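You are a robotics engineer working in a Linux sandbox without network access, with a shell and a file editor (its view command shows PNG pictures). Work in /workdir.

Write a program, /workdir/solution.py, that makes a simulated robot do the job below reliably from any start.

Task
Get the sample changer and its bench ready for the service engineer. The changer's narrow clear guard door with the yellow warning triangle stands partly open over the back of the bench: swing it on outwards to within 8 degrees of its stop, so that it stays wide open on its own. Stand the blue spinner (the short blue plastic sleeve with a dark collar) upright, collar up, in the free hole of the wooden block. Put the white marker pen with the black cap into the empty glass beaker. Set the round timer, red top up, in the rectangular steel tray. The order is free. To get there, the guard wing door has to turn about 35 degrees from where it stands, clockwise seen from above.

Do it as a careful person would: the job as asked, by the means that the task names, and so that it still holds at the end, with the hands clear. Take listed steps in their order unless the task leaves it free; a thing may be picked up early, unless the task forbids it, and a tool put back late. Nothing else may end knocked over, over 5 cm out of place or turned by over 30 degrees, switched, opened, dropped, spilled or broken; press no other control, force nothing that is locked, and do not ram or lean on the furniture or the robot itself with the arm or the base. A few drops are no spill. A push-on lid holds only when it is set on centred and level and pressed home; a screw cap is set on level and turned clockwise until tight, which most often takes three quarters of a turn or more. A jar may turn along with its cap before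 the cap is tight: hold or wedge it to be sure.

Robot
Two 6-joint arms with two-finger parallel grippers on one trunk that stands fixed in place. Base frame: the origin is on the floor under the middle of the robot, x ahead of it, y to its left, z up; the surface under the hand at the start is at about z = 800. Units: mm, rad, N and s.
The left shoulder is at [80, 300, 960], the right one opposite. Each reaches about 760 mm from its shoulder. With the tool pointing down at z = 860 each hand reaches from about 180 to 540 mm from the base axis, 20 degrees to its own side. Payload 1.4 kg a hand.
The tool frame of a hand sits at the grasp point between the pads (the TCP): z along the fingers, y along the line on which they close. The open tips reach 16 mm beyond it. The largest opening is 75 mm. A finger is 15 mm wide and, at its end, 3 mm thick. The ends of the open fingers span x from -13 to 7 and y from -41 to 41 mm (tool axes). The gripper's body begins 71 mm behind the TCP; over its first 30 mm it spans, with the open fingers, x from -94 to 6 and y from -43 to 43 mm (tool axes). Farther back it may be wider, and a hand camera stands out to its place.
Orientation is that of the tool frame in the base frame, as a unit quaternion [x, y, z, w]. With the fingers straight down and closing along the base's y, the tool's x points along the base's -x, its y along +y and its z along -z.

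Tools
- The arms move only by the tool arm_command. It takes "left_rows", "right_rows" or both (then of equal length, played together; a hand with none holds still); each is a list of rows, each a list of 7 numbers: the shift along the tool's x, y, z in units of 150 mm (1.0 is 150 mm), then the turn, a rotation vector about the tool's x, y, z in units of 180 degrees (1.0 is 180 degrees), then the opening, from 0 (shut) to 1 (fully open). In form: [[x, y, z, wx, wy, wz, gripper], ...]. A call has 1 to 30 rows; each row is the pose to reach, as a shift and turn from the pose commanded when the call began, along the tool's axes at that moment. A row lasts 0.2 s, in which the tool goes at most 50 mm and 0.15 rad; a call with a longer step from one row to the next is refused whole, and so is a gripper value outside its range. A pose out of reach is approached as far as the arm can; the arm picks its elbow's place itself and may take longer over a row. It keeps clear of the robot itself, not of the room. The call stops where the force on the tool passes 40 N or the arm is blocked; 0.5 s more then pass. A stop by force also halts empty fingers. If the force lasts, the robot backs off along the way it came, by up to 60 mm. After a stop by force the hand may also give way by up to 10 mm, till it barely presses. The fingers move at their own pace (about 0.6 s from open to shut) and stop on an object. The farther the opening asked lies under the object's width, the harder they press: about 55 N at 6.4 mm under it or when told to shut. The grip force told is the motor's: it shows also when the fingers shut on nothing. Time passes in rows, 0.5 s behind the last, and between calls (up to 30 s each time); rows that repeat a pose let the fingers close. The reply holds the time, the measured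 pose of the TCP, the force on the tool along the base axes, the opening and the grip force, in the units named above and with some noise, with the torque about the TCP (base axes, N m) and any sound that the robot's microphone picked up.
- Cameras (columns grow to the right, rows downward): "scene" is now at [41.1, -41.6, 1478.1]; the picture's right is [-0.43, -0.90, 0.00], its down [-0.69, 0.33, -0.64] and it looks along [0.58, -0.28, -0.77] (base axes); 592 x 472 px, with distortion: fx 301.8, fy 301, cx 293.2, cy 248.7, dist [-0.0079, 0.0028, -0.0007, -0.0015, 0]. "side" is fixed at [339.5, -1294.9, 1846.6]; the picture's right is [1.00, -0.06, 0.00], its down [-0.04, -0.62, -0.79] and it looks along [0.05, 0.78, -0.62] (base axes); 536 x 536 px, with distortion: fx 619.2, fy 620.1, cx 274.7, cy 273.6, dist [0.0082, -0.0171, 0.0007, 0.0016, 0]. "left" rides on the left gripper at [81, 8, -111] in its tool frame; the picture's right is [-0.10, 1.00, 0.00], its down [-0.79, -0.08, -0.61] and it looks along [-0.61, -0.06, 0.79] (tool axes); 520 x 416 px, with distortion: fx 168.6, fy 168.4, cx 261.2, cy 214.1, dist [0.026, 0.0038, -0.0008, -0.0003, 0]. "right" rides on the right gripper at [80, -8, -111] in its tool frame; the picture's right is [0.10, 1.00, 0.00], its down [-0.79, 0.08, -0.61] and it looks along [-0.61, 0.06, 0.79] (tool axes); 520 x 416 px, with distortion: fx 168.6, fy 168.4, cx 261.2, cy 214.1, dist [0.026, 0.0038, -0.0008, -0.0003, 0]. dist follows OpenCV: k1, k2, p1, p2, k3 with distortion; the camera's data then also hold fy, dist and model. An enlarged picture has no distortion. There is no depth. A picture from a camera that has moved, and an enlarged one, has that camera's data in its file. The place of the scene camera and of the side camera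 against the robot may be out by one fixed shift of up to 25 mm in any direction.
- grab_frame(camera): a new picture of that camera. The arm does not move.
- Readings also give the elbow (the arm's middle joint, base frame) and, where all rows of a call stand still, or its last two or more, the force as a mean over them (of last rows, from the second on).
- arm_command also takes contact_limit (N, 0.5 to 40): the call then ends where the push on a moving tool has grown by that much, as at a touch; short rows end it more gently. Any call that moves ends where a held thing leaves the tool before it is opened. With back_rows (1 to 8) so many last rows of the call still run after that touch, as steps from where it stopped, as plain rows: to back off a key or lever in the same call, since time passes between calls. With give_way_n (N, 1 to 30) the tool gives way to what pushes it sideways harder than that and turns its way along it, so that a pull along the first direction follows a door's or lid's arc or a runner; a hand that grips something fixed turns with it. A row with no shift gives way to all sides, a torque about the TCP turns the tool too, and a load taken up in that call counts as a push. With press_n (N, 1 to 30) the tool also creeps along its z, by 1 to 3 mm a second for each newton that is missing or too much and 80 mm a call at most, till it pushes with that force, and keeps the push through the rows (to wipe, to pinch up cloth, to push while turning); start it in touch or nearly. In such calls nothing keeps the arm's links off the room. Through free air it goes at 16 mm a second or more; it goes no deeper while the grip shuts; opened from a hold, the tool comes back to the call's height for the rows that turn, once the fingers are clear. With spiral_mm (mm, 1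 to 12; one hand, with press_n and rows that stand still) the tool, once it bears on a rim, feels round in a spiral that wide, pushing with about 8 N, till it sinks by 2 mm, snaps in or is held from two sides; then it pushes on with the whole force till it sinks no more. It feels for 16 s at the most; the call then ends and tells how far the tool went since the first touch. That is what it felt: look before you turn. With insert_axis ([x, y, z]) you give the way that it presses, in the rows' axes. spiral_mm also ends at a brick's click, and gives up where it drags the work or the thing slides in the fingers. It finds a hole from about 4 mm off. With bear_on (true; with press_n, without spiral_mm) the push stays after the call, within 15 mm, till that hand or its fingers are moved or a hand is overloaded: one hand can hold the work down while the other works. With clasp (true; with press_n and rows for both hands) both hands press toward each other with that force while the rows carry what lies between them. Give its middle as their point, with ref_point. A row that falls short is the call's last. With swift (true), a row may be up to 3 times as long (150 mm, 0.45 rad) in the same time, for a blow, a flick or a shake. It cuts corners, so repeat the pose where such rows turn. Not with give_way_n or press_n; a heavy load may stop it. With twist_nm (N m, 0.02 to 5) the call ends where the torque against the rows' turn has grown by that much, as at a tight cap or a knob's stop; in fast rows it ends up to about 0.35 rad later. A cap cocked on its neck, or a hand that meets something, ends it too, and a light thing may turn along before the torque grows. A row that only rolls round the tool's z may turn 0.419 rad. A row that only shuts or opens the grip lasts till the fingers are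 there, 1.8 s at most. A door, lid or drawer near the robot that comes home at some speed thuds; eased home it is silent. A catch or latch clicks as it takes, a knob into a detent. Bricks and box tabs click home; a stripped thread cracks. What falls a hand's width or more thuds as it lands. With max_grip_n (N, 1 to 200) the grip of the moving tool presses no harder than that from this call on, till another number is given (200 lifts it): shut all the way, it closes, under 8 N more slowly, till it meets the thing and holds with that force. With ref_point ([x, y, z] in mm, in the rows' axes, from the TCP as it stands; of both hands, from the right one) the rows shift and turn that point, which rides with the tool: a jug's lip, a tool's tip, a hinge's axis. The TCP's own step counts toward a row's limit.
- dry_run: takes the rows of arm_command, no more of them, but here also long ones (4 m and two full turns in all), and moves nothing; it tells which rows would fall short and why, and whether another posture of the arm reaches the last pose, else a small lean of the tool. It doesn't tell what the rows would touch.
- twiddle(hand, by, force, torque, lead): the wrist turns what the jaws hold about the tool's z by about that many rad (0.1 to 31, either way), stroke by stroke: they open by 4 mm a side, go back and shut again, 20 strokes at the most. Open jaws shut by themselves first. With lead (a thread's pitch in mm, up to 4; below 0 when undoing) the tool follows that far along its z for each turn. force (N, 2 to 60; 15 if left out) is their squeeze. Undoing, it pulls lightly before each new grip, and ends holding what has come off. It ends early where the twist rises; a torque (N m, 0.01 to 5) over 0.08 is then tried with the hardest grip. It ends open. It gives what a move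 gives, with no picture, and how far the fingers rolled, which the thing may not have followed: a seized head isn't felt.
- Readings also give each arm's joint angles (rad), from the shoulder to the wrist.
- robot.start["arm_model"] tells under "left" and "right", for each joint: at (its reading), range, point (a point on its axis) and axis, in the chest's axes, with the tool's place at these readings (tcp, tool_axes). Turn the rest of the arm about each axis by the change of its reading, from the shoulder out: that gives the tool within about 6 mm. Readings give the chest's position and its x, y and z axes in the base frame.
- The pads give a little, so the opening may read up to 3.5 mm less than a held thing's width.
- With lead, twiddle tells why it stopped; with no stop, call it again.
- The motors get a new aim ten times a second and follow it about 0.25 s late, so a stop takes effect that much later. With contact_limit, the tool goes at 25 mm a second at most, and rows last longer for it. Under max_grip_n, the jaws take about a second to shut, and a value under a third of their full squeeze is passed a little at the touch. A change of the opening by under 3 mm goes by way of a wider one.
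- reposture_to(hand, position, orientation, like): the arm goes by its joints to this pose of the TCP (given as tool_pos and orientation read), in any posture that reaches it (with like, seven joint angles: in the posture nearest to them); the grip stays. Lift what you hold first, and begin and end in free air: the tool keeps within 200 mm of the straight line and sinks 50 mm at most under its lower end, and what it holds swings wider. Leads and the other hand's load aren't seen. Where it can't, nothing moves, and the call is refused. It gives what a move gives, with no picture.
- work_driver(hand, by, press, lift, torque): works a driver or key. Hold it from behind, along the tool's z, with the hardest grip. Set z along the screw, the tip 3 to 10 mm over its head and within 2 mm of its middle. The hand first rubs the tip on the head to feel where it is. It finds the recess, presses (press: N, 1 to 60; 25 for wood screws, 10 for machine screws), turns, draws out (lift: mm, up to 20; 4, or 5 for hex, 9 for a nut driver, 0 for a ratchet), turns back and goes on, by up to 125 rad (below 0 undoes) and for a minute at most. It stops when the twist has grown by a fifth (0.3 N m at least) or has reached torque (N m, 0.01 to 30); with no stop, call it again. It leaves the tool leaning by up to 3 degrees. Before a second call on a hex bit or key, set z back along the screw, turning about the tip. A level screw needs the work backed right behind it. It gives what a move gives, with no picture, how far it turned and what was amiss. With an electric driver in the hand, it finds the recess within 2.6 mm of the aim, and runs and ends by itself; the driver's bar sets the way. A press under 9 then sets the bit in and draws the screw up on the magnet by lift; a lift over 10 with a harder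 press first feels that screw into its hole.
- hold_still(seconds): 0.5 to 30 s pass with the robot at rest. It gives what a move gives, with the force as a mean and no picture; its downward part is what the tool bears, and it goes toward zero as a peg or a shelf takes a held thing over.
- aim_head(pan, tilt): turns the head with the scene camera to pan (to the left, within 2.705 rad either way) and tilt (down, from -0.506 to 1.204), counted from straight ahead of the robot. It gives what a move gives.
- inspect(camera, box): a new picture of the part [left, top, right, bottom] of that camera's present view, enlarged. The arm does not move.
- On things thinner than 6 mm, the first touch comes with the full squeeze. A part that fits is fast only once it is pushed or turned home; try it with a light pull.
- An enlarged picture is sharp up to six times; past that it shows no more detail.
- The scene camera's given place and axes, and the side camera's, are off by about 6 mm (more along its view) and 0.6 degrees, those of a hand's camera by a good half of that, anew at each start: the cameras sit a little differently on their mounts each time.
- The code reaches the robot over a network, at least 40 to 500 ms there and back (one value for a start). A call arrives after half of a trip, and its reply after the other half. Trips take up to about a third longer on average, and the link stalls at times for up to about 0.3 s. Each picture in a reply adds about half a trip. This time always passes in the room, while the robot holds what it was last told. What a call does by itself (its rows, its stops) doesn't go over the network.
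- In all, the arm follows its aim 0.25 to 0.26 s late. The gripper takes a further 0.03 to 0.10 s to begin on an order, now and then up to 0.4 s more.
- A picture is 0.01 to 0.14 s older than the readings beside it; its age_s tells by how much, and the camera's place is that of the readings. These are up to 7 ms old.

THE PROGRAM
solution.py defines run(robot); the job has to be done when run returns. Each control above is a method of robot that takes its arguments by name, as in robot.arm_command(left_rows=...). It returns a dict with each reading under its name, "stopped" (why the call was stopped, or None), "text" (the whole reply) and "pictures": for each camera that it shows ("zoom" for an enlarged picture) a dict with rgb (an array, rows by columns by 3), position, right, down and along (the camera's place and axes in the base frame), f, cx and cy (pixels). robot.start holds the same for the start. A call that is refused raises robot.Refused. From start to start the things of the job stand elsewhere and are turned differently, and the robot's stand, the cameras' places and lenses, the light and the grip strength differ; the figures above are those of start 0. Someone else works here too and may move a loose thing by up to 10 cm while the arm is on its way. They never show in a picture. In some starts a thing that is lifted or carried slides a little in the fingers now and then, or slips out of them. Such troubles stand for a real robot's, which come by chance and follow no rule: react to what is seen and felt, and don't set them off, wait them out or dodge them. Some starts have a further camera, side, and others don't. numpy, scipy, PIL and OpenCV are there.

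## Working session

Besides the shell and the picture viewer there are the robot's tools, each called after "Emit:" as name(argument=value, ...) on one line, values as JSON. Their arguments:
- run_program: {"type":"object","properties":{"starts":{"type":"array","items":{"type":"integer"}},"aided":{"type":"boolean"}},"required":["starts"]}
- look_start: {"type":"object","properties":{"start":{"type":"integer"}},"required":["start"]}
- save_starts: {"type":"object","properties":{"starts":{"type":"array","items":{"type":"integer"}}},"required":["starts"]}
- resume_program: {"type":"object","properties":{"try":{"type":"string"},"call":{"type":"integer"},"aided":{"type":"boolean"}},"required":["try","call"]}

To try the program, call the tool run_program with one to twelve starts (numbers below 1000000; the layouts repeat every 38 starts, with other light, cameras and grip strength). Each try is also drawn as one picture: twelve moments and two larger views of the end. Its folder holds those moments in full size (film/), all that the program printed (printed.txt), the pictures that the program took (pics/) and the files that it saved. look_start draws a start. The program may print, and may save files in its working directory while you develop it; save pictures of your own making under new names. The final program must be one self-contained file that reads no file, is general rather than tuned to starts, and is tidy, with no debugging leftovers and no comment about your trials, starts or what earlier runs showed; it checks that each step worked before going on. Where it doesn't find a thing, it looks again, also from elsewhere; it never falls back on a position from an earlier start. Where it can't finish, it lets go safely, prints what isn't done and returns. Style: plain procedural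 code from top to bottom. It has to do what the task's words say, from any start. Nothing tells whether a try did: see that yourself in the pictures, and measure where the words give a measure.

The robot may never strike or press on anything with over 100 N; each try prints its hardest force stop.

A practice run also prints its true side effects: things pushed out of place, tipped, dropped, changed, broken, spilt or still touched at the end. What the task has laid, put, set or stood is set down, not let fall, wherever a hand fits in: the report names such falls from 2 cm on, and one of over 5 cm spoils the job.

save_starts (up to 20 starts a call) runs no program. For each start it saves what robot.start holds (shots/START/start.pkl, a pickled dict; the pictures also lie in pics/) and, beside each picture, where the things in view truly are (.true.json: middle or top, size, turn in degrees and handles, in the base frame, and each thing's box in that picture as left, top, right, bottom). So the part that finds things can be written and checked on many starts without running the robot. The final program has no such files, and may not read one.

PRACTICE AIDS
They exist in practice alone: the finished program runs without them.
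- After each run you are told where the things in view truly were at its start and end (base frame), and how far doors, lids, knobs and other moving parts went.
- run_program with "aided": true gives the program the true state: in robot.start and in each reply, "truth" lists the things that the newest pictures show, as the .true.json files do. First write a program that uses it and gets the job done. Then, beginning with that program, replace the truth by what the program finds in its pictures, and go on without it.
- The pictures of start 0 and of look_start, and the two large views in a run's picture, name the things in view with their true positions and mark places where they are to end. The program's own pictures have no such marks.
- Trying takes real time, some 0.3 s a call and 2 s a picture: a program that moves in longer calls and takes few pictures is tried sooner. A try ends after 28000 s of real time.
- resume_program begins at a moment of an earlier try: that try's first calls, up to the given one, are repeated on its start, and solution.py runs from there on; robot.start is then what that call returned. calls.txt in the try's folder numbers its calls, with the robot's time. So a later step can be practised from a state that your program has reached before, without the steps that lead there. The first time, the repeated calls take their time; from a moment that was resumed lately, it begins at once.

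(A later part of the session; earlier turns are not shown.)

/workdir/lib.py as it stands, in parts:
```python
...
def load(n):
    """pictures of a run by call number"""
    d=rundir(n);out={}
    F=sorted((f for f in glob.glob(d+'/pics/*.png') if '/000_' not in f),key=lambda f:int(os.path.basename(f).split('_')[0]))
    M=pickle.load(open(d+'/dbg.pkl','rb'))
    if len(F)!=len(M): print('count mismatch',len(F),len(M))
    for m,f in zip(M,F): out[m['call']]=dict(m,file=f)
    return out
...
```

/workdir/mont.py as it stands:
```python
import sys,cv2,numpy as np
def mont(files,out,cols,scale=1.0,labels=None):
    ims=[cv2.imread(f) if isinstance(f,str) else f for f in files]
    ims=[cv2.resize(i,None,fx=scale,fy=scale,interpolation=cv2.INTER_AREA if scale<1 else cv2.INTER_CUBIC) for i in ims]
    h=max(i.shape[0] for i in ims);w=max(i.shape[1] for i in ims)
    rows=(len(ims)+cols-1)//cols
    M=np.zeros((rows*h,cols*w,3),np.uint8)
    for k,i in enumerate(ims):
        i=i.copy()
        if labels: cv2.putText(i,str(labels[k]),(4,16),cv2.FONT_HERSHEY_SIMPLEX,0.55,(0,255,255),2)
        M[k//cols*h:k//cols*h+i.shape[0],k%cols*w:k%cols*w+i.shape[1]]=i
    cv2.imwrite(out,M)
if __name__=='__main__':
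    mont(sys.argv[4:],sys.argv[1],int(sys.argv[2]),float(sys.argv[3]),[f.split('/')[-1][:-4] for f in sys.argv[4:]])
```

Emit:
run_program(starts=[1062,1063,1064,1065,1066,1067,1068,1069,1070,1071,1072,1073], aided=false)

```text
start 1062: the program ran to its end; ended at 363 s after 244 calls; force stops 0; side effects: none; picture: runs/042_start1062/film.png
truly, at the start (base frame, mm): guard wing door middle [761.0, -108.0, 1194.0], turned to 65.0 degrees (shut 0.0, open 100.0); spare spinner middle [313.0, -49.0, 811.0], turned -90.0 degrees; free spinner block hole top [520.0, -140.0, 806.0], turned -90.0 degrees; marker pen middle [270.0, 70.0, 809.0], turned -90.0 degrees; lab beaker middle [341.0, 149.0, 847.0], turned -113.0 degrees; kitchen timer middle [401.0, -199.0, 817.0], turned -35.0 degrees; parts tray middle [344.0, -438.0, 812.0], turned 40.0 degrees; filled blue-capped tube middle [505.0, 294.0, 895.0], turned -90.0 degrees; dial middle [401.0, -199.0, 848.0], turned to 0.0 degrees (shut 0.0, open 355.0); filled green-capped tube middle [505.0, 262.0, 895.0], turned -90.0 degrees; filled yellow-capped tube middle [505.0, 230.0, 895.0], turned -90.0 degrees; tube rack middle [505.0, 230.0, 835.0], turned -90.0 degrees; depth gauge middle [530.0, -260.0, 865.0], turned -90.0 degrees; tube cap middle [505.0, 326.0, 982.0], turned -90.0 degrees; empty white-capped tube middle [505.0, 198.0, 895.0], turned -90.0 degrees; vial cap middle [535.0, -386.0, 861.0], turned -90.0 degrees
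truly, at the end (base frame, mm): guard wing door middle [709.0, -57.0, 1194.0], turned to 100.0 degrees (shut 0.0, open 100.0); spare spinner middle [525.0, -140.0, 843.0], turned 137.0 degrees; free spinner block hole top [524.0, -139.0, 806.0], turned -89.0 degrees; marker pen middle [349.0, 165.0, 869.0], turned 61.0 degrees; lab beaker middle [344.0, 154.0, 847.0], turned -113.0 degrees; kitchen timer middle [350.0, -443.0, 821.0], turned -134.0 degrees; parts tray middle [344.0, -438.0, 812.0], turned 39.0 degrees; dial middle [350.0, -443.0, 852.0], turned to 0.0 degrees (shut 0.0, open 355.0)
truly, parts that move: guard wing door turns from 0 (shut) to 100 (open) degrees: 65 at the start, 65 to 100 on the way, 100 at the end; dial turns from 0 (shut) to 355 (open) degrees: 0 at the start, 0 to 0 on the way, 0 at the end; top bench drawer slides from 0 (shut) to 380 (open) mm: 0 at the start, 0 to 0 on the way, 0 at the end; mixer switch turns from -12 (shut) to 12 (open) degrees: -12 at the start, -12 to -12 on the way, -12 at the end; rubber mixer cup slides from 0 (shut) to 4 (open) mm: -0 at the start, -0 to -0 on the way, -0 at the end
All done.

start 1063: the program ran to its end; ended at 365 s after 241 calls; force stops 0; side effects: none; picture: runs/042_start1063/film.png
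truly, at the start (base frame, mm): guard wing door middle [761.0, -8.0, 1194.0], turned to 65.0 degrees (shut 0.0, open 100.0); spare spinner middle [313.0, 51.0, 811.0], turned -90.0 degrees; free spinner block hole top [520.0, -40.0, 806.0], turned -90.0 degrees; marker pen middle [270.0, 170.0, 809.0], turned -90.0 degrees; lab beaker middle [412.0, 205.0, 847.0], turned 16.0 degrees; kitchen timer middle [237.0, -225.0, 817.0], turned -19.0 degrees; parts tray middle [425.0, -332.0, 812.0], turned -91.0 degrees; empty white-capped tube middle [505.0, 298.0, 895.0], turned -90.0 degrees; filled yellow-capped tube middle [505.0, 330.0, 895.0], turned -90.0 degrees; empty blue-capped tube middle [505.0, 266.0, 895.0], turned -90.0 degrees; tube rack middle [505.0, 330.0, 835.0], turned -90.0 degrees; filled green-capped tube middle [505.0, 362.0, 895.0], turned -90.0 degrees; vial cap middle [535.0, -286.0, 861.0], turned -90.0 degrees; vial cap middle [535.0, -332.0, 861.0], turned -90.0 degrees; filled blue-capped tube middle [505.0, 394.0, 895.0], turned -90.0 degrees; sample vial middle [535.0, -286.0, 834.0], turned -90.0 degrees
truly, at the end (base frame, mm): guard wing door middle [709.0, 43.0, 1194.0], turned to 100.0 degrees (shut 0.0, open 100.0); spare spinner middle [525.0, -37.0, 843.0], turned 137.0 degrees; free spinner block hole top [525.0, -38.0, 806.0], turned -89.0 degrees; marker pen middle [424.0, 210.0, 869.0], turned 32.0 degrees; lab beaker middle [413.0, 205.0, 847.0], turned 16.0 degrees; kitchen timer middle [421.0, -330.0, 821.0], turned 23.0 degrees; parts tray middle [425.0, -332.0, 812.0], turned -91.0 degrees
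truly, parts that move: guard wing door turns from 0 (shut) to 100 (open) degrees: 65 at the start, 65 to 100 on the way, 100 at the end; dial turns from 0 (shut) to 355 (open) degrees: 0 at the start, 0 to 0 on the way, 0 at the end; top bench drawer slides from 0 (shut) to 380 (open) mm: 0 at the start, 0 to 0 on the way, 0 at the end; mixer switch turns from -12 (shut) to 12 (open) degrees: -12 at the start, -12 to -12 on the way, -12 at the end; rubber mixer cup slides from 0 (shut) to 4 (open) mm: -0 at the start, -0 to -0 on the way, -0 at the end
timer: the grip missed
All done.

start 1064: the program ran to its end; ended at 369 s after 271 calls; force stops 0; side effects: none; picture: runs/042_start1064/film.png
truly, at the start (base frame, mm): guard wing door middle [761.0, -158.0, 1194.0], turned to 65.0 degrees (shut 0.0, open 100.0); spare spinner middle [313.0, -99.0, 811.0], turned -90.0 degrees; free spinner block hole top [520.0, -190.0, 806.0], turned -90.0 degrees; marker pen middle [270.0, 20.0, 809.0], turned -90.0 degrees; lab beaker middle [349.0, 115.0, 847.0], turned -71.0 degrees; kitchen timer middle [208.0, -227.0, 817.0], turned -7.0 degrees; parts tray middle [309.0, -534.0, 812.0], turned -70.0 degrees; filled red-capped tube middle [505.0, 276.0, 895.0], turned -90.0 degrees; filled blue-capped tube middle [505.0, 244.0, 895.0], turned -90.0 degrees; depth gauge middle [530.0, -310.0, 865.0], turned -90.0 degrees; filled green-capped tube middle [505.0, 212.0, 895.0], turned -90.0 degrees; tube cap middle [505.0, 276.0, 982.0], turned -90.0 degrees; tube cap middle [505.0, 244.0, 982.0], turned -90.0 degrees; filled yellow-capped tube middle [505.0, 180.0, 895.0], turned -90.0 degrees; tube rack middle [505.0, 180.0, 835.0], turned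 -90.0 degrees; tube cap middle [505.0, 212.0, 982.0], turned -90.0 degrees
truly, at the end (base frame, mm): guard wing door middle [709.0, -107.0, 1194.0], turned to 100.0 degrees (shut 0.0, open 100.0); spare spinner middle [524.0, -190.0, 843.0], turned 145.0 degrees; free spinner block hole top [525.0, -189.0, 806.0], turned -89.0 degrees; marker pen middle [361.0, 123.0, 870.0], turned 55.0 degrees; lab beaker middle [351.0, 118.0, 847.0], turned -71.0 degrees; kitchen timer middle [298.0, -544.0, 821.0], turned 33.0 degrees; parts tray middle [309.0, -534.0, 812.0], turned -70.0 degrees; dial middle [298.0, -544.0, 852.0], turned to 0.0 degrees (shut 0.0, open 355.0)
truly, parts that move: guard wing door turns from 0 (shut) to 100 (open) degrees: 65 at the start, 65 to 100 on the way, 100 at the end; dial turns from 0 (shut) to 355 (open) degrees: 0 at the start, 0 to 0 on the way, 0 at the end; top bench drawer slides from 0 (shut) to 380 (open) mm: 0 at the start, 0 to 0 on the way, 0 at the end
pen: it slipped from the fingers
All done.

start 1065: the program ran to its end; ended at 496 s after 431 calls; force stops 0; side effects: none; picture: runs/042_start1065/film.png
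truly, at the start (base frame, mm): guard wing door middle [811.0, -108.0, 1194.0], turned to 65.0 degrees (shut 0.0, open 100.0); spare spinner middle [363.0, -49.0, 811.0], turned -90.0 degrees; free spinner block hole top [570.0, -140.0, 806.0], turned -90.0 degrees; marker pen middle [320.0, 70.0, 809.0], turned -90.0 degrees; lab beaker middle [436.0, 35.0, 847.0], turned -103.0 degrees; kitchen timer middle [286.0, -157.0, 817.0], turned -62.0 degrees; parts tray middle [350.0, -435.0, 812.0], turned 31.0 degrees; filled blue-capped tube middle [555.0, 294.0, 895.0], turned -90.0 degrees; filled green-capped tube middle [555.0, 262.0, 895.0], turned -90.0 degrees; filled yellow-capped tube middle [555.0, 230.0, 895.0], turned -90.0 degrees; tube rack middle [555.0, 230.0, 835.0], turned -90.0 degrees; dial middle [286.0, -157.0, 848.0], turned to 0.0 degrees (shut 0.0, open 355.0); tube cap middle [555.0, 294.0, 982.0], turned -90.0 degrees; empty white-capped tube middle [555.0, 198.0, 895.0], turned -90.0 degrees; tube cap middle [555.0, 262.0, 982.0], turned -90.0 degrees; depth gauge middle [580.0, -260.0, 865.0], turned -90.0 degrees
truly, at the end (base frame, mm): guard wing door middle [759.0, -57.0, 1194.0], turned to 100.0 degrees (shut 0.0, open 100.0); spare spinner middle [577.0, -140.0, 843.0], turned -3.0 degrees; free spinner block hole top [576.0, -140.0, 806.0], turned -88.0 degrees; marker pen middle [446.0, 51.0, 870.0], turned 49.0 degrees; lab beaker middle [442.0, 40.0, 847.0], turned -103.0 degrees; kitchen timer middle [342.0, -439.0, 821.0], turned 179.0 degrees; parts tray middle [350.0, -435.0, 812.0], turned 31.0 degrees; dial middle [342.0, -439.0, 852.0], turned to 0.0 degrees (shut 0.0, open 355.0)
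truly, parts that move: guard wing door turns from 0 (shut) to 100 (open) degrees: 65 at the start, 65 to 100 on the way, 100 at the end; dial turns from 0 (shut) to 355 (open) degrees: 0 at the start, 0 to 0 on the way, 0 at the end; top bench drawer slides from 0 (shut) to 380 (open) mm: 0 at the start, 0 to 0 on the way, 0 at the end; mixer switch turns from -12 (shut) to 12 (open) degrees: -12 at the start, -12 to -12 on the way, -12 at the end; rubber mixer cup slides from 0 (shut) to 4 (open) mm: -0 at the start, -0 to -0 on the way, -0 at the end
timer: it is not where it was seen
All done.

start 1066: the program ran to its end; ended at 388 s after 224 calls; force stops 0; side effects: none; picture: runs/042_start1066/film.png
truly, at the start (base frame, mm): guard wing door middle [761.0, -8.0, 1194.0], turned to 65.0 degrees (shut 0.0, open 100.0); spare spinner middle [313.0, 51.0, 811.0], turned -90.0 degrees; free spinner block hole top [520.0, -40.0, 806.0], turned -90.0 degrees; marker pen middle [270.0, 170.0, 809.0], turned -90.0 degrees; lab beaker middle [410.0, 252.0, 847.0], turned -128.0 degrees; kitchen timer middle [265.0, -117.0, 817.0], turned -120.0 degrees; parts tray middle [388.0, -343.0, 812.0], turned -55.0 degrees; empty white-capped tube middle [505.0, 298.0, 895.0], turned -90.0 degrees; filled yellow-capped tube middle [505.0, 330.0, 895.0], turned -90.0 degrees; empty blue-capped tube middle [505.0, 266.0, 895.0], turned -90.0 degrees; tube rack middle [505.0, 330.0, 835.0], turned -90.0 degrees; filled green-capped tube middle [505.0, 362.0, 895.0], turned -90.0 degrees; vial cap middle [535.0, -286.0, 861.0], turned -90.0 degrees; vial cap middle [535.0, -332.0, 861.0], turned -90.0 degrees; filled blue-capped tube middle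 [505.0, 394.0, 895.0], turned -90.0 degrees; sample vial middle [535.0, -286.0, 834.0], turned -90.0 degrees
truly, at the end (base frame, mm): guard wing door middle [709.0, 43.0, 1194.0], turned to 100.0 degrees (shut 0.0, open 100.0); spare spinner middle [526.0, -36.0, 843.0], turned 82.0 degrees; free spinner block hole top [526.0, -37.0, 806.0], turned -88.0 degrees; marker pen middle [425.0, 246.0, 870.0], turned 10.0 degrees; lab beaker middle [412.0, 252.0, 847.0], turned -128.0 degrees; kitchen timer middle [393.0, -345.0, 821.0], turned -173.0 degrees; parts tray middle [388.0, -343.0, 812.0], turned -55.0 degrees
truly, parts that move: guard wing door turns from 0 (shut) to 100 (open) degrees: 65 at the start, 65 to 100 on the way, 100 at the end; dial turns from 0 (shut) to 355 (open) degrees: 0 at the start, 0 to 0.5 on the way, 0.5 at the end; top bench drawer slides from 0 (shut) to 380 (open) mm: 0 at the start, 0 to 0 on the way, 0 at the end; mixer switch turns from -12 (shut) to 12 (open) degrees: -12 at the start, -12 to -12 on the way, -12 at the end; rubber mixer cup slides from 0 (shut) to 4 (open) mm: -0 at the start, -0 to -0 on the way, -0 at the end
All done.

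start 1067: the program ran to its end; ended at 329 s after 263 calls; force stops 0; side effects: none; picture: runs/042_start1067/film.png
truly, at the start (base frame, mm): guard wing door middle [761.0, -108.0, 1194.0], turned to 65.0 degrees (shut 0.0, open 100.0); spare spinner middle [313.0, -49.0, 811.0], turned -90.0 degrees; free spinner block hole top [520.0, -140.0, 806.0], turned -90.0 degrees; marker pen middle [270.0, 70.0, 809.0], turned -90.0 degrees; lab beaker middle [406.0, -32.0, 847.0], turned -78.0 degrees; kitchen timer middle [301.0, -197.0, 817.0], turned 55.0 degrees; parts tray middle [366.0, -524.0, 812.0], turned 23.0 degrees; filled blue-capped tube middle [505.0, 294.0, 895.0], turned -90.0 degrees; filled red-capped tube middle [505.0, 326.0, 895.0], turned -90.0 degrees; filled green-capped tube middle [505.0, 262.0, 895.0], turned -90.0 degrees; filled yellow-capped tube middle [505.0, 230.0, 895.0], turned -90.0 degrees; tube rack middle [505.0, 230.0, 835.0], turned -90.0 degrees; depth gauge middle [530.0, -260.0, 865.0], turned -90.0 degrees; dial middle [301.0, -197.0, 848.0], turned to 0.0 degrees (shut 0.0, open 355.0); tube cap middle [505.0, 294.0, 982.0], turned -90.0 degrees; empty white-capped tube middle [505.0, 198.0, 895.0], turned -90.0 degrees
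truly, at the end (base frame, mm): guard wing door middle [709.0, -57.0, 1194.0], turned to 100.0 degrees (shut 0.0, open 100.0); spare spinner middle [521.0, -139.0, 843.0], turned 145.0 degrees; free spinner block hole top [522.0, -139.0, 806.0], turned -89.0 degrees; marker pen middle [421.0, -42.0, 870.0], turned -32.0 degrees; lab beaker middle [409.0, -34.0, 847.0], turned -78.0 degrees; kitchen timer middle [366.0, -525.0, 821.0], turned -106.0 degrees; parts tray middle [366.0, -524.0, 812.0], turned 23.0 degrees; dial middle [366.0, -525.0, 852.0], turned to 0.0 degrees (shut 0.0, open 355.0)
truly, parts that move: guard wing door turns from 0 (shut) to 100 (open) degrees: 65 at the start, 65 to 100 on the way, 100 at the end; dial turns from 0 (shut) to 355 (open) degrees: 0 at the start, 0 to 0 on the way, 0 at the end; top bench drawer slides from 0 (shut) to 380 (open) mm: 0 at the start, 0 to 0 on the way, 0 at the end; mixer switch turns from -12 (shut) to 12 (open) degrees: -12 at the start, -12 to -12 on the way, -12 at the end; rubber mixer cup slides from 0 (shut) to 4 (open) mm: -0 at the start, -0 to -0 on the way, -0 at the end
All done.

start 1068: the program ran to its end; ended at 314 s after 254 calls; force stops 0; side effects: none; picture: runs/042_start1068/film.png
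truly, at the start (base frame, mm): guard wing door middle [761.0, 92.0, 1194.0], turned to 65.0 degrees (shut 0.0, open 100.0); spare spinner middle [313.0, 151.0, 811.0], turned -90.0 degrees; free spinner block hole top [520.0, 60.0, 806.0], turned -90.0 degrees; marker pen middle [270.0, 270.0, 809.0], turned -90.0 degrees; lab beaker middle [361.0, 239.0, 847.0], turned 48.0 degrees; kitchen timer middle [374.0, 32.0, 817.0], turned -16.0 degrees; parts tray middle [352.0, -257.0, 812.0], turned 74.0 degrees; vial cap middle [535.0, -278.0, 861.0], turned -90.0 degrees; sample vial middle [535.0, -278.0, 834.0], turned -90.0 degrees; vial cap middle [535.0, -232.0, 861.0], turned -90.0 degrees; sample vial middle [535.0, -232.0, 834.0], turned -90.0 degrees; vial cap middle [535.0, -186.0, 861.0], turned -90.0 degrees; vial rack middle [560.0, -255.0, 812.0], turned -90.0 degrees; sample vial middle [535.0, -186.0, 834.0], turned -90.0 degrees; vial cap middle [585.0, -278.0, 861.0], turned -90.0 degrees; sample vial middle [585.0, -278.0, 834.0], turned -90.0 degrees
truly, at the end (base frame, mm): guard wing door middle [712.0, 137.0, 1194.0], turned to 96.8 degrees (shut 0.0, open 100.0); spare spinner middle [523.0, 63.0, 843.0], turned 160.0 degrees; free spinner block hole top [523.0, 62.0, 806.0], turned -89.0 degrees; marker pen middle [378.0, 234.0, 870.0], turned 13.0 degrees; lab beaker middle [363.0, 239.0, 847.0], turned 48.0 degrees; kitchen timer middle [345.0, -257.0, 821.0], turned -76.0 degrees; parts tray middle [352.0, -257.0, 812.0], turned 74.0 degrees
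truly, parts that move: guard wing door turns from 0 (shut) to 100 (open) degrees: 65 at the start, 65 to 96.8 on the way, 96.8 at the end; dial turns from 0 (shut) to 355 (open) degrees: 0 at the start, 0 to 0 on the way, 0 at the end; top bench drawer slides from 0 (shut) to 380 (open) mm: 0 at the start, 0 to 0 on the way, 0 at the end; mixer switch turns from -12 (shut) to 12 (open) degrees: -12 at the start, -12 to -12 on the way, -12 at the end; rubber mixer cup slides from 0 (shut) to 4 (open) mm: -0 at the start, -0 to -0 on the way, -0 at the end; lock key slides from 0 (shut) to 3 (open) mm: -0 at the start, -0 to -0 on the way, -0 at the end; console power switch turns from -12 (shut) to 12 (open) degrees: 12 at the start, 12 to 12 on the way, 12 at the end; tune key slides from 0 (shut) to 3 (open) mm: -0 at the start, -0 to -0 on the way, -0 at the end
All done.

start 1069: the program ran to its end; ended at 355 s after 288 calls; force stops 0; side effects: none; picture: runs/042_start1069/film.png
truly, at the start (base frame, mm): guard wing door middle [761.0, -8.0, 1194.0], turned to 65.0 degrees (shut 0.0, open 100.0); spare spinner middle [313.0, 51.0, 811.0], turned -90.0 degrees; free spinner block hole top [520.0, -40.0, 806.0], turned -90.0 degrees; marker pen middle [270.0, 170.0, 809.0], turned -90.0 degrees; lab beaker middle [409.0, 155.0, 847.0], turned -148.0 degrees; kitchen timer middle [269.0, -162.0, 817.0], turned 67.0 degrees; parts tray middle [293.0, -340.0, 812.0], turned -82.0 degrees; empty white-capped tube middle [505.0, 298.0, 895.0], turned -90.0 degrees; filled yellow-capped tube middle [505.0, 330.0, 895.0], turned -90.0 degrees; empty blue-capped tube middle [505.0, 266.0, 895.0], turned -90.0 degrees; tube rack middle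 [505.0, 330.0, 835.0], turned -90.0 degrees; filled green-capped tube middle [505.0, 362.0, 895.0], turned -90.0 degrees; filled blue-capped tube middle [505.0, 394.0, 895.0], turned -90.0 degrees; vial cap middle [535.0, -286.0, 861.0], turned -90.0 degrees; vial cap middle [535.0, -332.0, 861.0], turned -90.0 degrees; sample vial middle [535.0, -286.0, 834.0], turned -90.0 degrees
truly, at the end (base frame, mm): guard wing door middle [709.0, 43.0, 1194.0], turned to 100.0 degrees (shut 0.0, open 100.0); spare spinner middle [525.0, -37.0, 843.0], turned 143.0 degrees; free spinner block hole top [525.0, -38.0, 806.0], turned -89.0 degrees; marker pen middle [421.0, 154.0, 870.0], turned 10.0 degrees; lab beaker middle [410.0, 155.0, 847.0], turned -148.0 degrees; kitchen timer middle [295.0, -342.0, 821.0], turned 144.0 degrees; parts tray middle [293.0, -340.0, 812.0], turned -82.0 degrees; dial middle [295.0, -342.0, 852.0], turned to 0.1 degrees (shut 0.0, open 355.0)
truly, parts that move: guard wing door turns from 0 (shut) to 100 (open) degrees: 65 at the start, 65 to 100 on the way, 100 at the end; dial turns from 0 (shut) to 355 (open) degrees: 0 at the start, 0 to 0.1 on the way, 0.1 at the end; top bench drawer slides from 0 (shut) to 380 (open) mm: 0 at the start, 0 to 0 on the way, 0 at the end; mixer switch turns from -12 (shut) to 12 (open) degrees: -12 at the start, -12 to -12 on the way, -12 at the end; rubber mixer cup slides from 0 (shut) to 4 (open) mm: -0 at the start, -0 to -0 on the way, -0 at the end
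pen: it slipped from the fingers
All done.

start 1070: the program ran to its end; ended at 323 s after 263 calls; force stops 0; side effects: none; picture: runs/042_start1070/film.png
truly, at the start (base frame, mm): guard wing door middle [761.0, -108.0, 1194.0], turned to 65.0 degrees (shut 0.0, open 100.0); spare spinner middle [313.0, -49.0, 811.0], turned -90.0 degrees; free spinner block hole top [520.0, -140.0, 806.0], turned -90.0 degrees; marker pen middle [270.0, 70.0, 809.0], turned -90.0 degrees; lab beaker middle [431.0, 14.0, 847.0], turned -168.0 degrees; kitchen timer middle [257.0, -138.0, 817.0], turned -54.0 degrees; parts tray middle [354.0, -366.0, 812.0], turned 96.0 degrees; filled blue-capped tube middle [505.0, 294.0, 895.0], turned -90.0 degrees; filled green-capped tube middle [505.0, 262.0, 895.0], turned -90.0 degrees; filled yellow-capped tube middle [505.0, 230.0, 895.0], turned -90.0 degrees; tube rack middle [505.0, 230.0, 835.0], turned -90.0 degrees; depth gauge middle [530.0, -260.0, 865.0], turned -90.0 degrees; empty white-capped tube middle [505.0, 198.0, 895.0], turned -90.0 degrees; tube cap middle [505.0, 262.0, 982.0], turned -90.0 degrees; vial cap middle [535.0, -386.0, 861.0], turned -90.0 degrees; tube cap middle [505.0, 230.0, 982.0], turned -90.0 degrees
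truly, at the end (base frame, mm): guard wing door middle [709.0, -57.0, 1194.0], turned to 100.0 degrees (shut 0.0, open 100.0); spare spinner middle [532.0, -136.0, 843.0], turned 130.0 degrees; free spinner block hole top [531.0, -138.0, 806.0], turned -87.0 degrees; marker pen middle [436.0, 25.0, 869.0], turned 49.0 degrees; lab beaker middle [431.0, 15.0, 847.0], turned -168.0 degrees; kitchen timer middle [362.0, -367.0, 821.0], turned -136.0 degrees; parts tray middle [354.0, -366.0, 812.0], turned 96.0 degrees; dial middle [362.0, -367.0, 852.0], turned to 0.3 degrees (shut 0.0, open 355.0)
truly, parts that move: guard wing door turns from 0 (shut) to 100 (open) degrees: 65 at the start, 65 to 100 on the way, 100 at the end; dial turns from 0 (shut) to 355 (open) degrees: 0 at the start, 0 to 0.3 on the way, 0.3 at the end; top bench drawer slides from 0 (shut) to 380 (open) mm: 0 at the start, 0 to 0 on the way, 0 at the end; mixer switch turns from -12 (shut) to 12 (open) degrees: -12 at the start, -12 to -12 on the way, -12 at the end
All done.

start 1071: the program ran to its end; ended at 305 s after 245 calls; force stops 0; side effects: none; picture: runs/042_start1071/film.png
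truly, at the start (base frame, mm): guard wing door middle [761.0, 92.0, 1194.0], turned to 65.0 degrees (shut 0.0, open 100.0); spare spinner middle [313.0, 151.0, 811.0], turned -90.0 degrees; free spinner block hole top [520.0, 60.0, 806.0], turned -90.0 degrees; marker pen middle [270.0, 270.0, 809.0], turned -90.0 degrees; lab beaker middle [414.0, 306.0, 847.0], turned 75.0 degrees; kitchen timer middle [336.0, 22.0, 817.0], turned 27.0 degrees; parts tray middle [373.0, -228.0, 812.0], turned 132.0 degrees; vial cap middle [535.0, -278.0, 861.0], turned -90.0 degrees; sample vial middle [535.0, -278.0, 834.0], turned -90.0 degrees; vial cap middle [535.0, -232.0, 861.0], turned -90.0 degrees; sample vial middle [535.0, -232.0, 834.0], turned -90.0 degrees; vial cap middle [535.0, -186.0, 861.0], turned -90.0 degrees; vial rack middle [560.0, -255.0, 812.0], turned -90.0 degrees; sample vial middle [535.0, -186.0, 834.0], turned -90.0 degrees; vial cap middle [585.0, -278.0, 861.0], turned -90.0 degrees; sample vial middle [585.0, -278.0, 834.0], turned -90.0 degrees
truly, at the end (base frame, mm): guard wing door middle [709.0, 143.0, 1194.0], turned to 100.0 degrees (shut 0.0, open 100.0); spare spinner middle [518.0, 61.0, 843.0], turned 132.0 degrees; free spinner block hole top [519.0, 60.0, 806.0], turned -90.0 degrees; marker pen middle [426.0, 317.0, 870.0], turned 34.0 degrees; lab beaker middle [416.0, 307.0, 847.0], turned 75.0 degrees; kitchen timer middle [368.0, -231.0, 821.0], turned 9.0 degrees; parts tray middle [373.0, -228.0, 812.0], turned 132.0 degrees
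truly, parts that move: guard wing door turns from 0 (shut) to 100 (open) degrees: 65 at the start, 65 to 100 on the way, 100 at the end; dial turns from 0 (shut) to 355 (open) degrees: 0 at the start, 0 to 0 on the way, 0 at the end; top bench drawer slides from 0 (shut) to 380 (open) mm: 0 at the start, 0 to 0 on the way, 0 at the end; rubber mixer cup slides from 0 (shut) to 4 (open) mm: -0 at the start, -0 to -0 on the way, -0 at the end; mixer switch turns from -12 (shut) to 12 (open) degrees: -12 at the start, -12 to -12 on the way, -12 at the end; lock key slides from 0 (shut) to 3 (open) mm: -0 at the start, -0 to -0 on the way, -0 at the end; console power switch turns from -12 (shut) to 12 (open) degrees: 12 at the start, 12 to 12 on the way, 12 at the end; tune key slides from 0 (shut) to 3 (open) mm: -0 at the start, -0 to -0 on the way, -0 at the end
timer: it slipped from the fingers
All done.

start 1072: the program ran to its end; ended at 332 s after 250 calls; force stops 0; side effects: none; picture: runs/042_start1072/film.png
truly, at the start (base frame, mm): guard wing door middle [761.0, -108.0, 1194.0], turned to 65.0 degrees (shut 0.0, open 100.0); spare spinner middle [313.0, -49.0, 811.0], turned -90.0 degrees; free spinner block hole top [520.0, -140.0, 806.0], turned -90.0 degrees; marker pen middle [270.0, 70.0, 809.0], turned -90.0 degrees; lab beaker middle [420.0, 12.0, 847.0], turned -55.0 degrees; kitchen timer middle [308.0, -198.0, 817.0], turned 91.0 degrees; parts tray middle [364.0, -428.0, 812.0], turned 75.0 degrees; filled blue-capped tube middle [505.0, 294.0, 895.0], turned -90.0 degrees; filled green-capped tube middle [505.0, 262.0, 895.0], turned -90.0 degrees; filled yellow-capped tube middle [505.0, 230.0, 895.0],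 turned -90.0 degrees; tube rack middle [505.0, 230.0, 835.0], turned -90.0 degrees; dial middle [308.0, -198.0, 848.0], turned to 0.0 degrees (shut 0.0, open 355.0); depth gauge middle [530.0, -260.0, 865.0], turned -90.0 degrees; empty white-capped tube middle [505.0, 198.0, 895.0], turned -90.0 degrees; tube cap middle [505.0, 230.0, 982.0], turned -90.0 degrees; vial cap middle [535.0, -386.0, 861.0], turned -90.0 degrees
truly, at the end (base frame, mm): guard wing door middle [709.0, -57.0, 1194.0], turned to 100.0 degrees (shut 0.0, open 100.0); spare spinner middle [527.0, -138.0, 843.0], turned 177.0 degrees; free spinner block hole top [528.0, -138.0, 806.0], turned -88.0 degrees; marker pen middle [430.0, 23.0, 870.0], turned 72.0 degrees; lab beaker middle [421.0, 14.0, 847.0], turned -55.0 degrees; kitchen timer middle [358.0, -427.0, 821.0], turned -14.0 degrees; parts tray middle [364.0, -428.0, 812.0], turned 75.0 degrees; dial middle [358.0, -427.0, 852.0], turned to 0.2 degrees (shut 0.0, open 355.0)
truly, parts that move: guard wing door turns from 0 (shut) to 100 (open) degrees: 65 at the start, 65 to 100 on the way, 100 at the end; dial turns from 0 (shut) to 355 (open) degrees: 0 at the start, 0 to 0.2 on the way, 0.2 at the end; top bench drawer slides from 0 (shut) to 380 (open) mm: 0 at the start, 0 to 0 on the way, 0 at the end; mixer switch turns from -12 (shut) to 12 (open) degrees: -12 at the start, -12 to -12 on the way, -12 at the end; rubber mixer cup slides from 0 (shut) to 4 (open) mm: -0 at the start, -0 to -0 on the way, -0 at the end
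All done.

start 1073: the program ran to its end; ended at 416 s after 243 calls; force stops 0; side effects: none; picture: runs/042_start1073/film.png
truly, at the start (base frame, mm): guard wing door middle [761.0, -108.0, 1194.0], turned to 65.0 degrees (shut 0.0, open 100.0); spare spinner middle [313.0, -49.0, 811.0], turned -90.0 degrees; free spinner block hole top [520.0, -140.0, 806.0], turned -90.0 degrees; marker pen middle [270.0, 70.0, 809.0], turned -90.0 degrees; lab beaker middle [401.0, 185.0, 847.0], turned 160.0 degrees; kitchen timer middle [384.0, -171.0, 817.0], turned -69.0 degrees; parts tray middle [321.0, -365.0, 812.0], turned -46.0 degrees; filled green-capped tube middle [505.0, 262.0, 895.0], turned -90.0 degrees; filled yellow-capped tube middle [505.0, 230.0, 895.0], turned -90.0 degrees; dial middle [384.0, -171.0, 848.0], turned to 0.0 degrees (shut 0.0, open 355.0); tube rack middle [505.0, 230.0, 835.0], turned -90.0 degrees; depth gauge middle [530.0, -260.0, 865.0], turned -90.0 degrees; tube cap middle [505.0, 294.0, 982.0], turned -90.0 degrees; empty white-capped tube middle [505.0, 198.0, 895.0], turned -90.0 degrees; tube cap middle [505.0, 262.0, 982.0], turned -90.0 degrees; tube cap middle [505.0, 230.0, 982.0], turned -90.0 degrees
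truly, at the end (base frame, mm): guard wing door middle [709.0, -57.0, 1194.0], turned to 100.0 degrees (shut 0.0, open 100.0); spare spinner middle [523.0, -139.0, 843.0], turned 143.0 degrees; free spinner block hole top [524.0, -139.0, 806.0], turned -89.0 degrees; marker pen middle [415.0, 185.0, 870.0], turned 19.0 degrees; lab beaker middle [402.0, 185.0, 847.0], turned 160.0 degrees; kitchen timer middle [319.0, -365.0, 821.0], turned -9.0 degrees; parts tray middle [321.0, -365.0, 812.0], turned -46.0 degrees; dial middle [319.0, -365.0, 852.0], turned to 0.0 degrees (shut 0.0, open 355.0)
truly, parts that move: guard wing door turns from 0 (shut) to 100 (open) degrees: 65 at the start, 65 to 100 on the way, 100 at the end; dial turns from 0 (shut) to 355 (open) degrees: 0 at the start, 0 to 0 on the way, 0 at the end; top bench drawer slides from 0 (shut) to 380 (open) mm: 0 at the start, 0 to 0 on the way, 0 at the end; mixer switch turns from -12 (shut) to 12 (open) degrees: -12 at the start, -12 to -12 on the way, -12 at the end; rubber mixer cup slides from 0 (shut) to 4 (open) mm: -0 at the start, -0 to -0 on the way, -0 at the end
All done.
```

```bash
cd /workdir; ls runs/042_start1062/film | head -20; cat > t57.py <<'E'
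import glob,cv2,os,json,numpy as np
from mont import mont
ims=[];lab=[]
for d in sorted(glob.glob('runs/042_*')):
    F=sorted(glob.glob(d+'/pics/*_zoom.png'),key=lambda f:int(os.path.basename(f).split('_')[0]))[-6:]
    for f in (F[1],F[3],F[5]):
        ims.append(cv2.resize(cv2.imread(f),(250,200),interpolation=cv2.INTER_AREA));lab.append(d[-4:])
mont(ims,'v/m.png',6,1.0,lab)
E
python3 t57.py
```

```text
00_0s.png
01_19s.png
02_45s.png
03_66s.png
04_88s.png
05_104s.png
06_141s.png
07_167s.png
08_222s.png
09_266s.png
10_332s.png
11_363s.png
```

View /workdir/v/m.png

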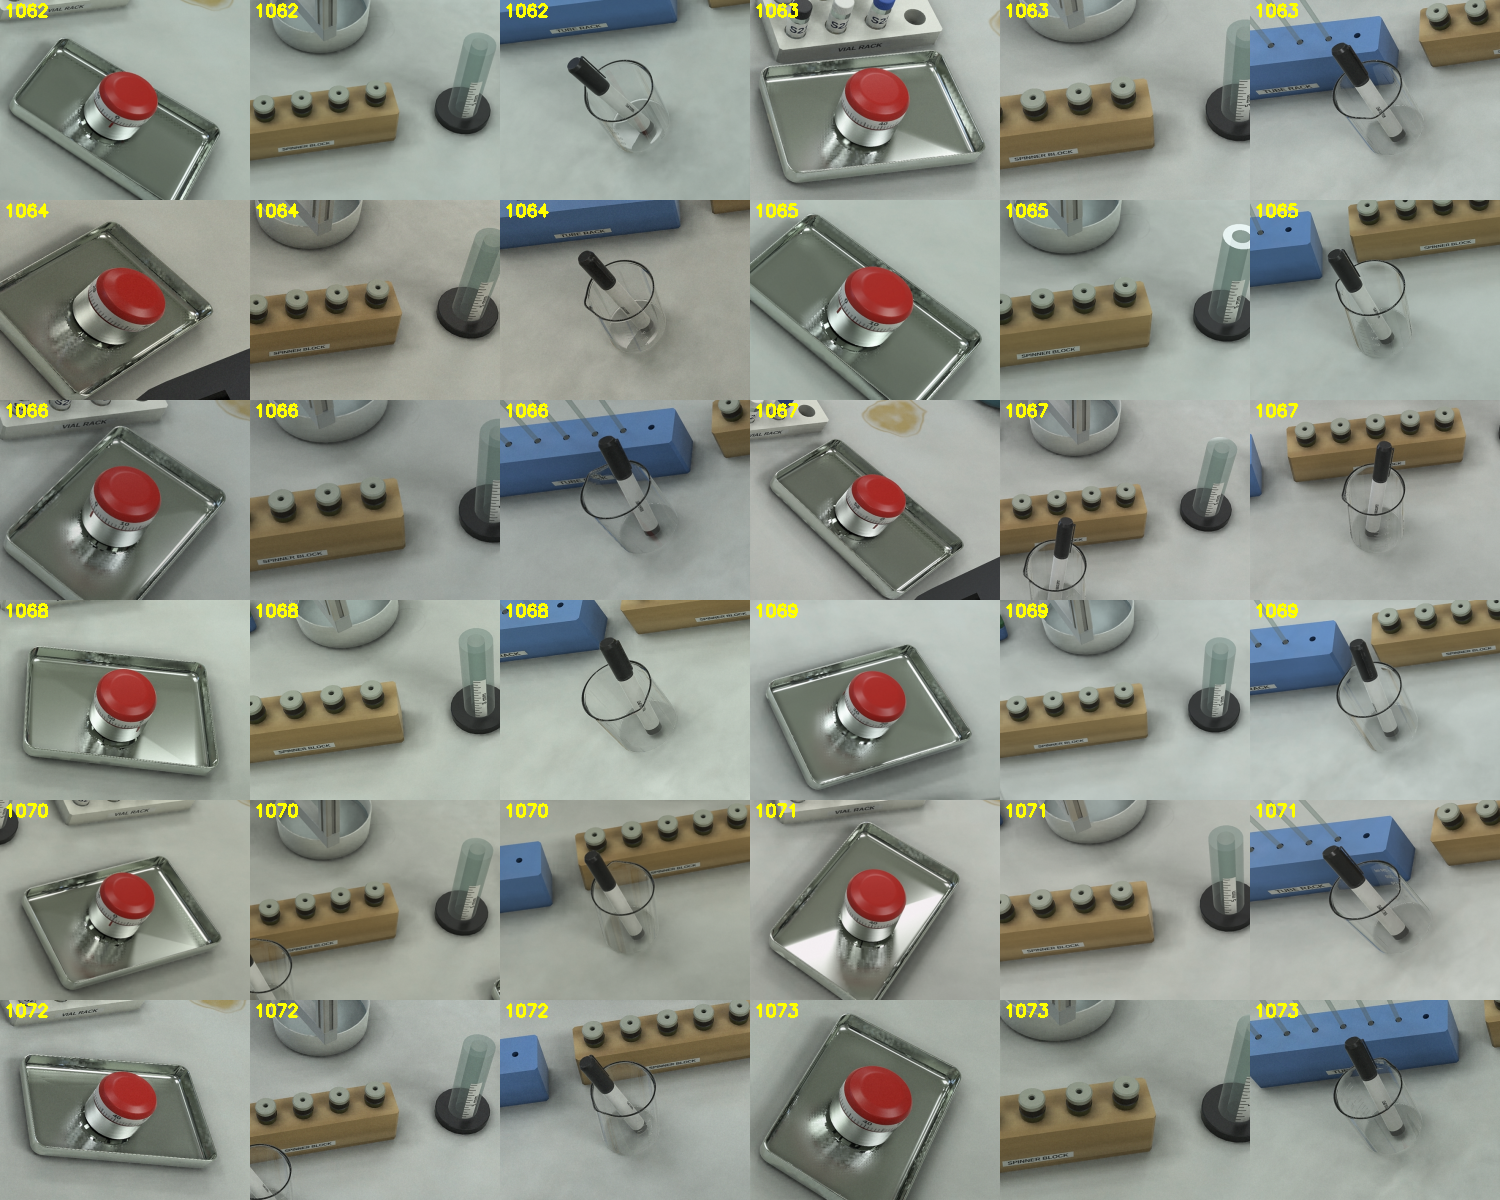

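View /workdir/runs/042_start1065/film.png

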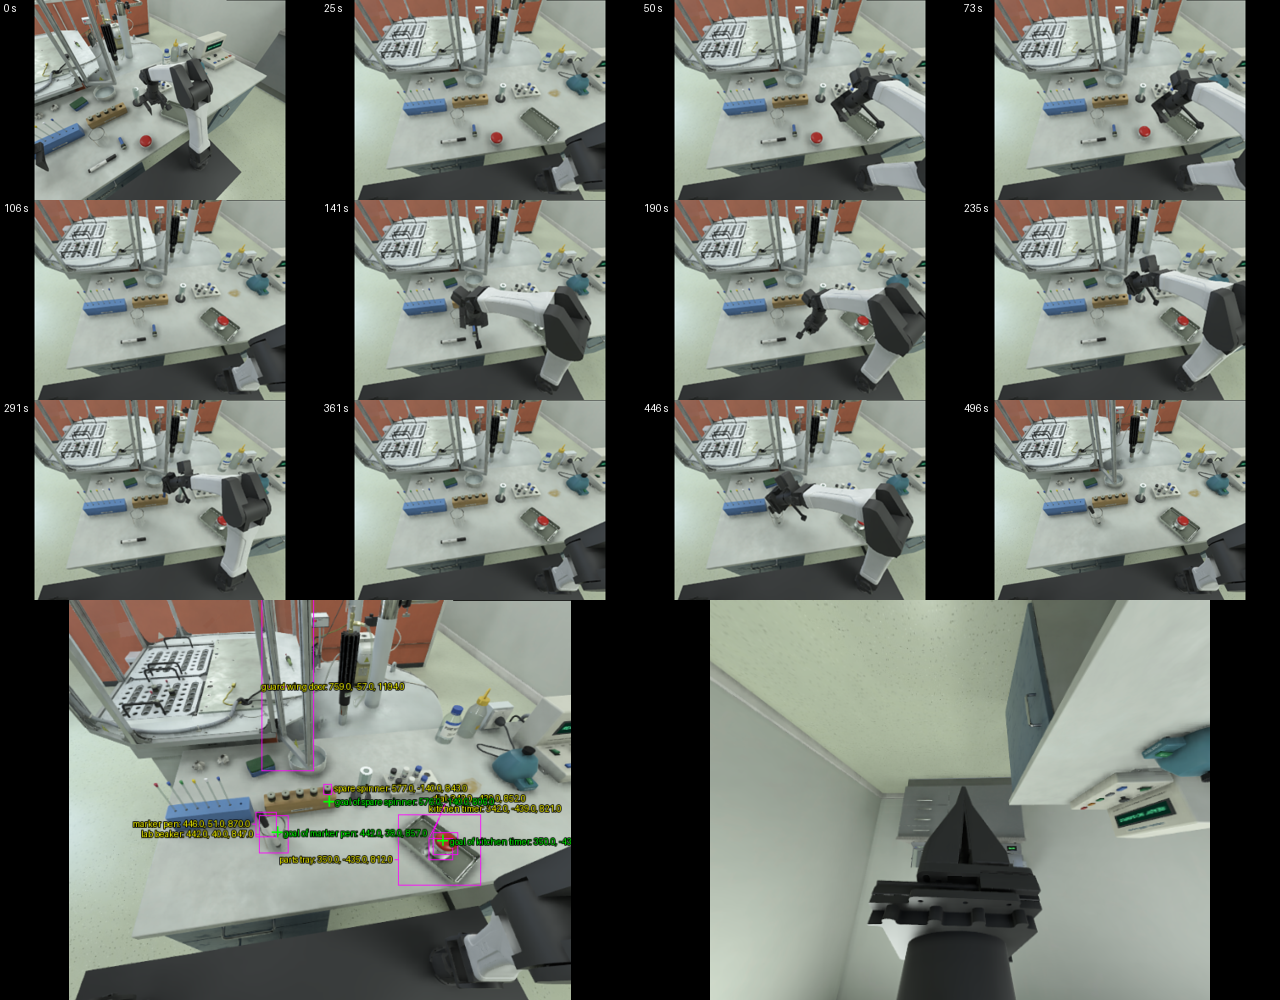

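```bash
cd /workdir; python3 - <<'E'
import glob,cv2,os,json,numpy as np
from mont import mont
ims=[];lab=[]
for s in (1063,1071):
    d='runs/042_start%d'%s
    F=sorted((f for f in glob.glob(d+'/pics/*.png') if '/000_' not in f),key=lambda f:int(os.path.basename(f).split('_')[0]))
    out=[];prev=None
    for f in F:
        j=json.load(open(f[:-4]+'.json'));hand=j['position'][2]<1300
        if hand: out.append(f)
        if prev is not None and prev and not hand: out.append(F[F.index(f)+1])
        prev=hand
    for f in out[:10]:
        ims.append(cv2.resize(cv2.imread(f),(270,216),interpolation=cv2.INTER_AREA));lab.append('%d %s'%(s,os.path.basename(f)[:-4]))
mont(ims,'v/m.png',5,1.0,lab)
E
cmp solution.py final_v26.py && cmp solution.py runs/042_start1062/solution.py && echo same; grep -n '#' solution.py | cut -c1-140; python3 -m pyflakes solution.py 2>/dev/null
```

```text
same
15:# ---------------------------------------------------------------- geometry
87:# ---------------------------------------------------------------- shapes of the things
88:# A shape is a list of (colour, points of a convex part of that colour), with a height and a radius added
89:# where the part joins another at least as thick. A thing is a dict with its origin p and axes R.
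90:# A rod's origin is its lower end, and its z runs up along it.
105:# The door's origin is on the floor under its hinge, with x toward the free edge and y toward its back.
114:# ---------------------------------------------------------------- pictures
301:# ---------------------------------------------------------------- finding the things
302:# Each finder searches half a width round a centre and gives the best thing or None.
520:# ---------------------------------------------------------------- the arms
683:# ---------------------------------------------------------------- choosing grasps and ways
685:# Upright obstacles in each thing's level frame: middle x, y, half length, half width, rounding, height.
686:# The row stands for the racks and the gauge that flank the block.
702:# Spheres that cover each carried thing: height along its axis, radius.
705:# Where the tool may grip: how far along the thing's axis, and how far above that point. The first is the best.
713:# A rod can be stood up only when the camera looks down it to its lower end and the fingers lean that way.
715:# A grasp is the hand's turn against the thing, its tilt, its lean to one side, and which of the grips it takes.
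898:# ---------------------------------------------------------------- looking
1038:# ---------------------------------------------------------------- moving things
1410:# ---------------------------------------------------------------- the door
1472:# ---------------------------------------------------------------- the job
```

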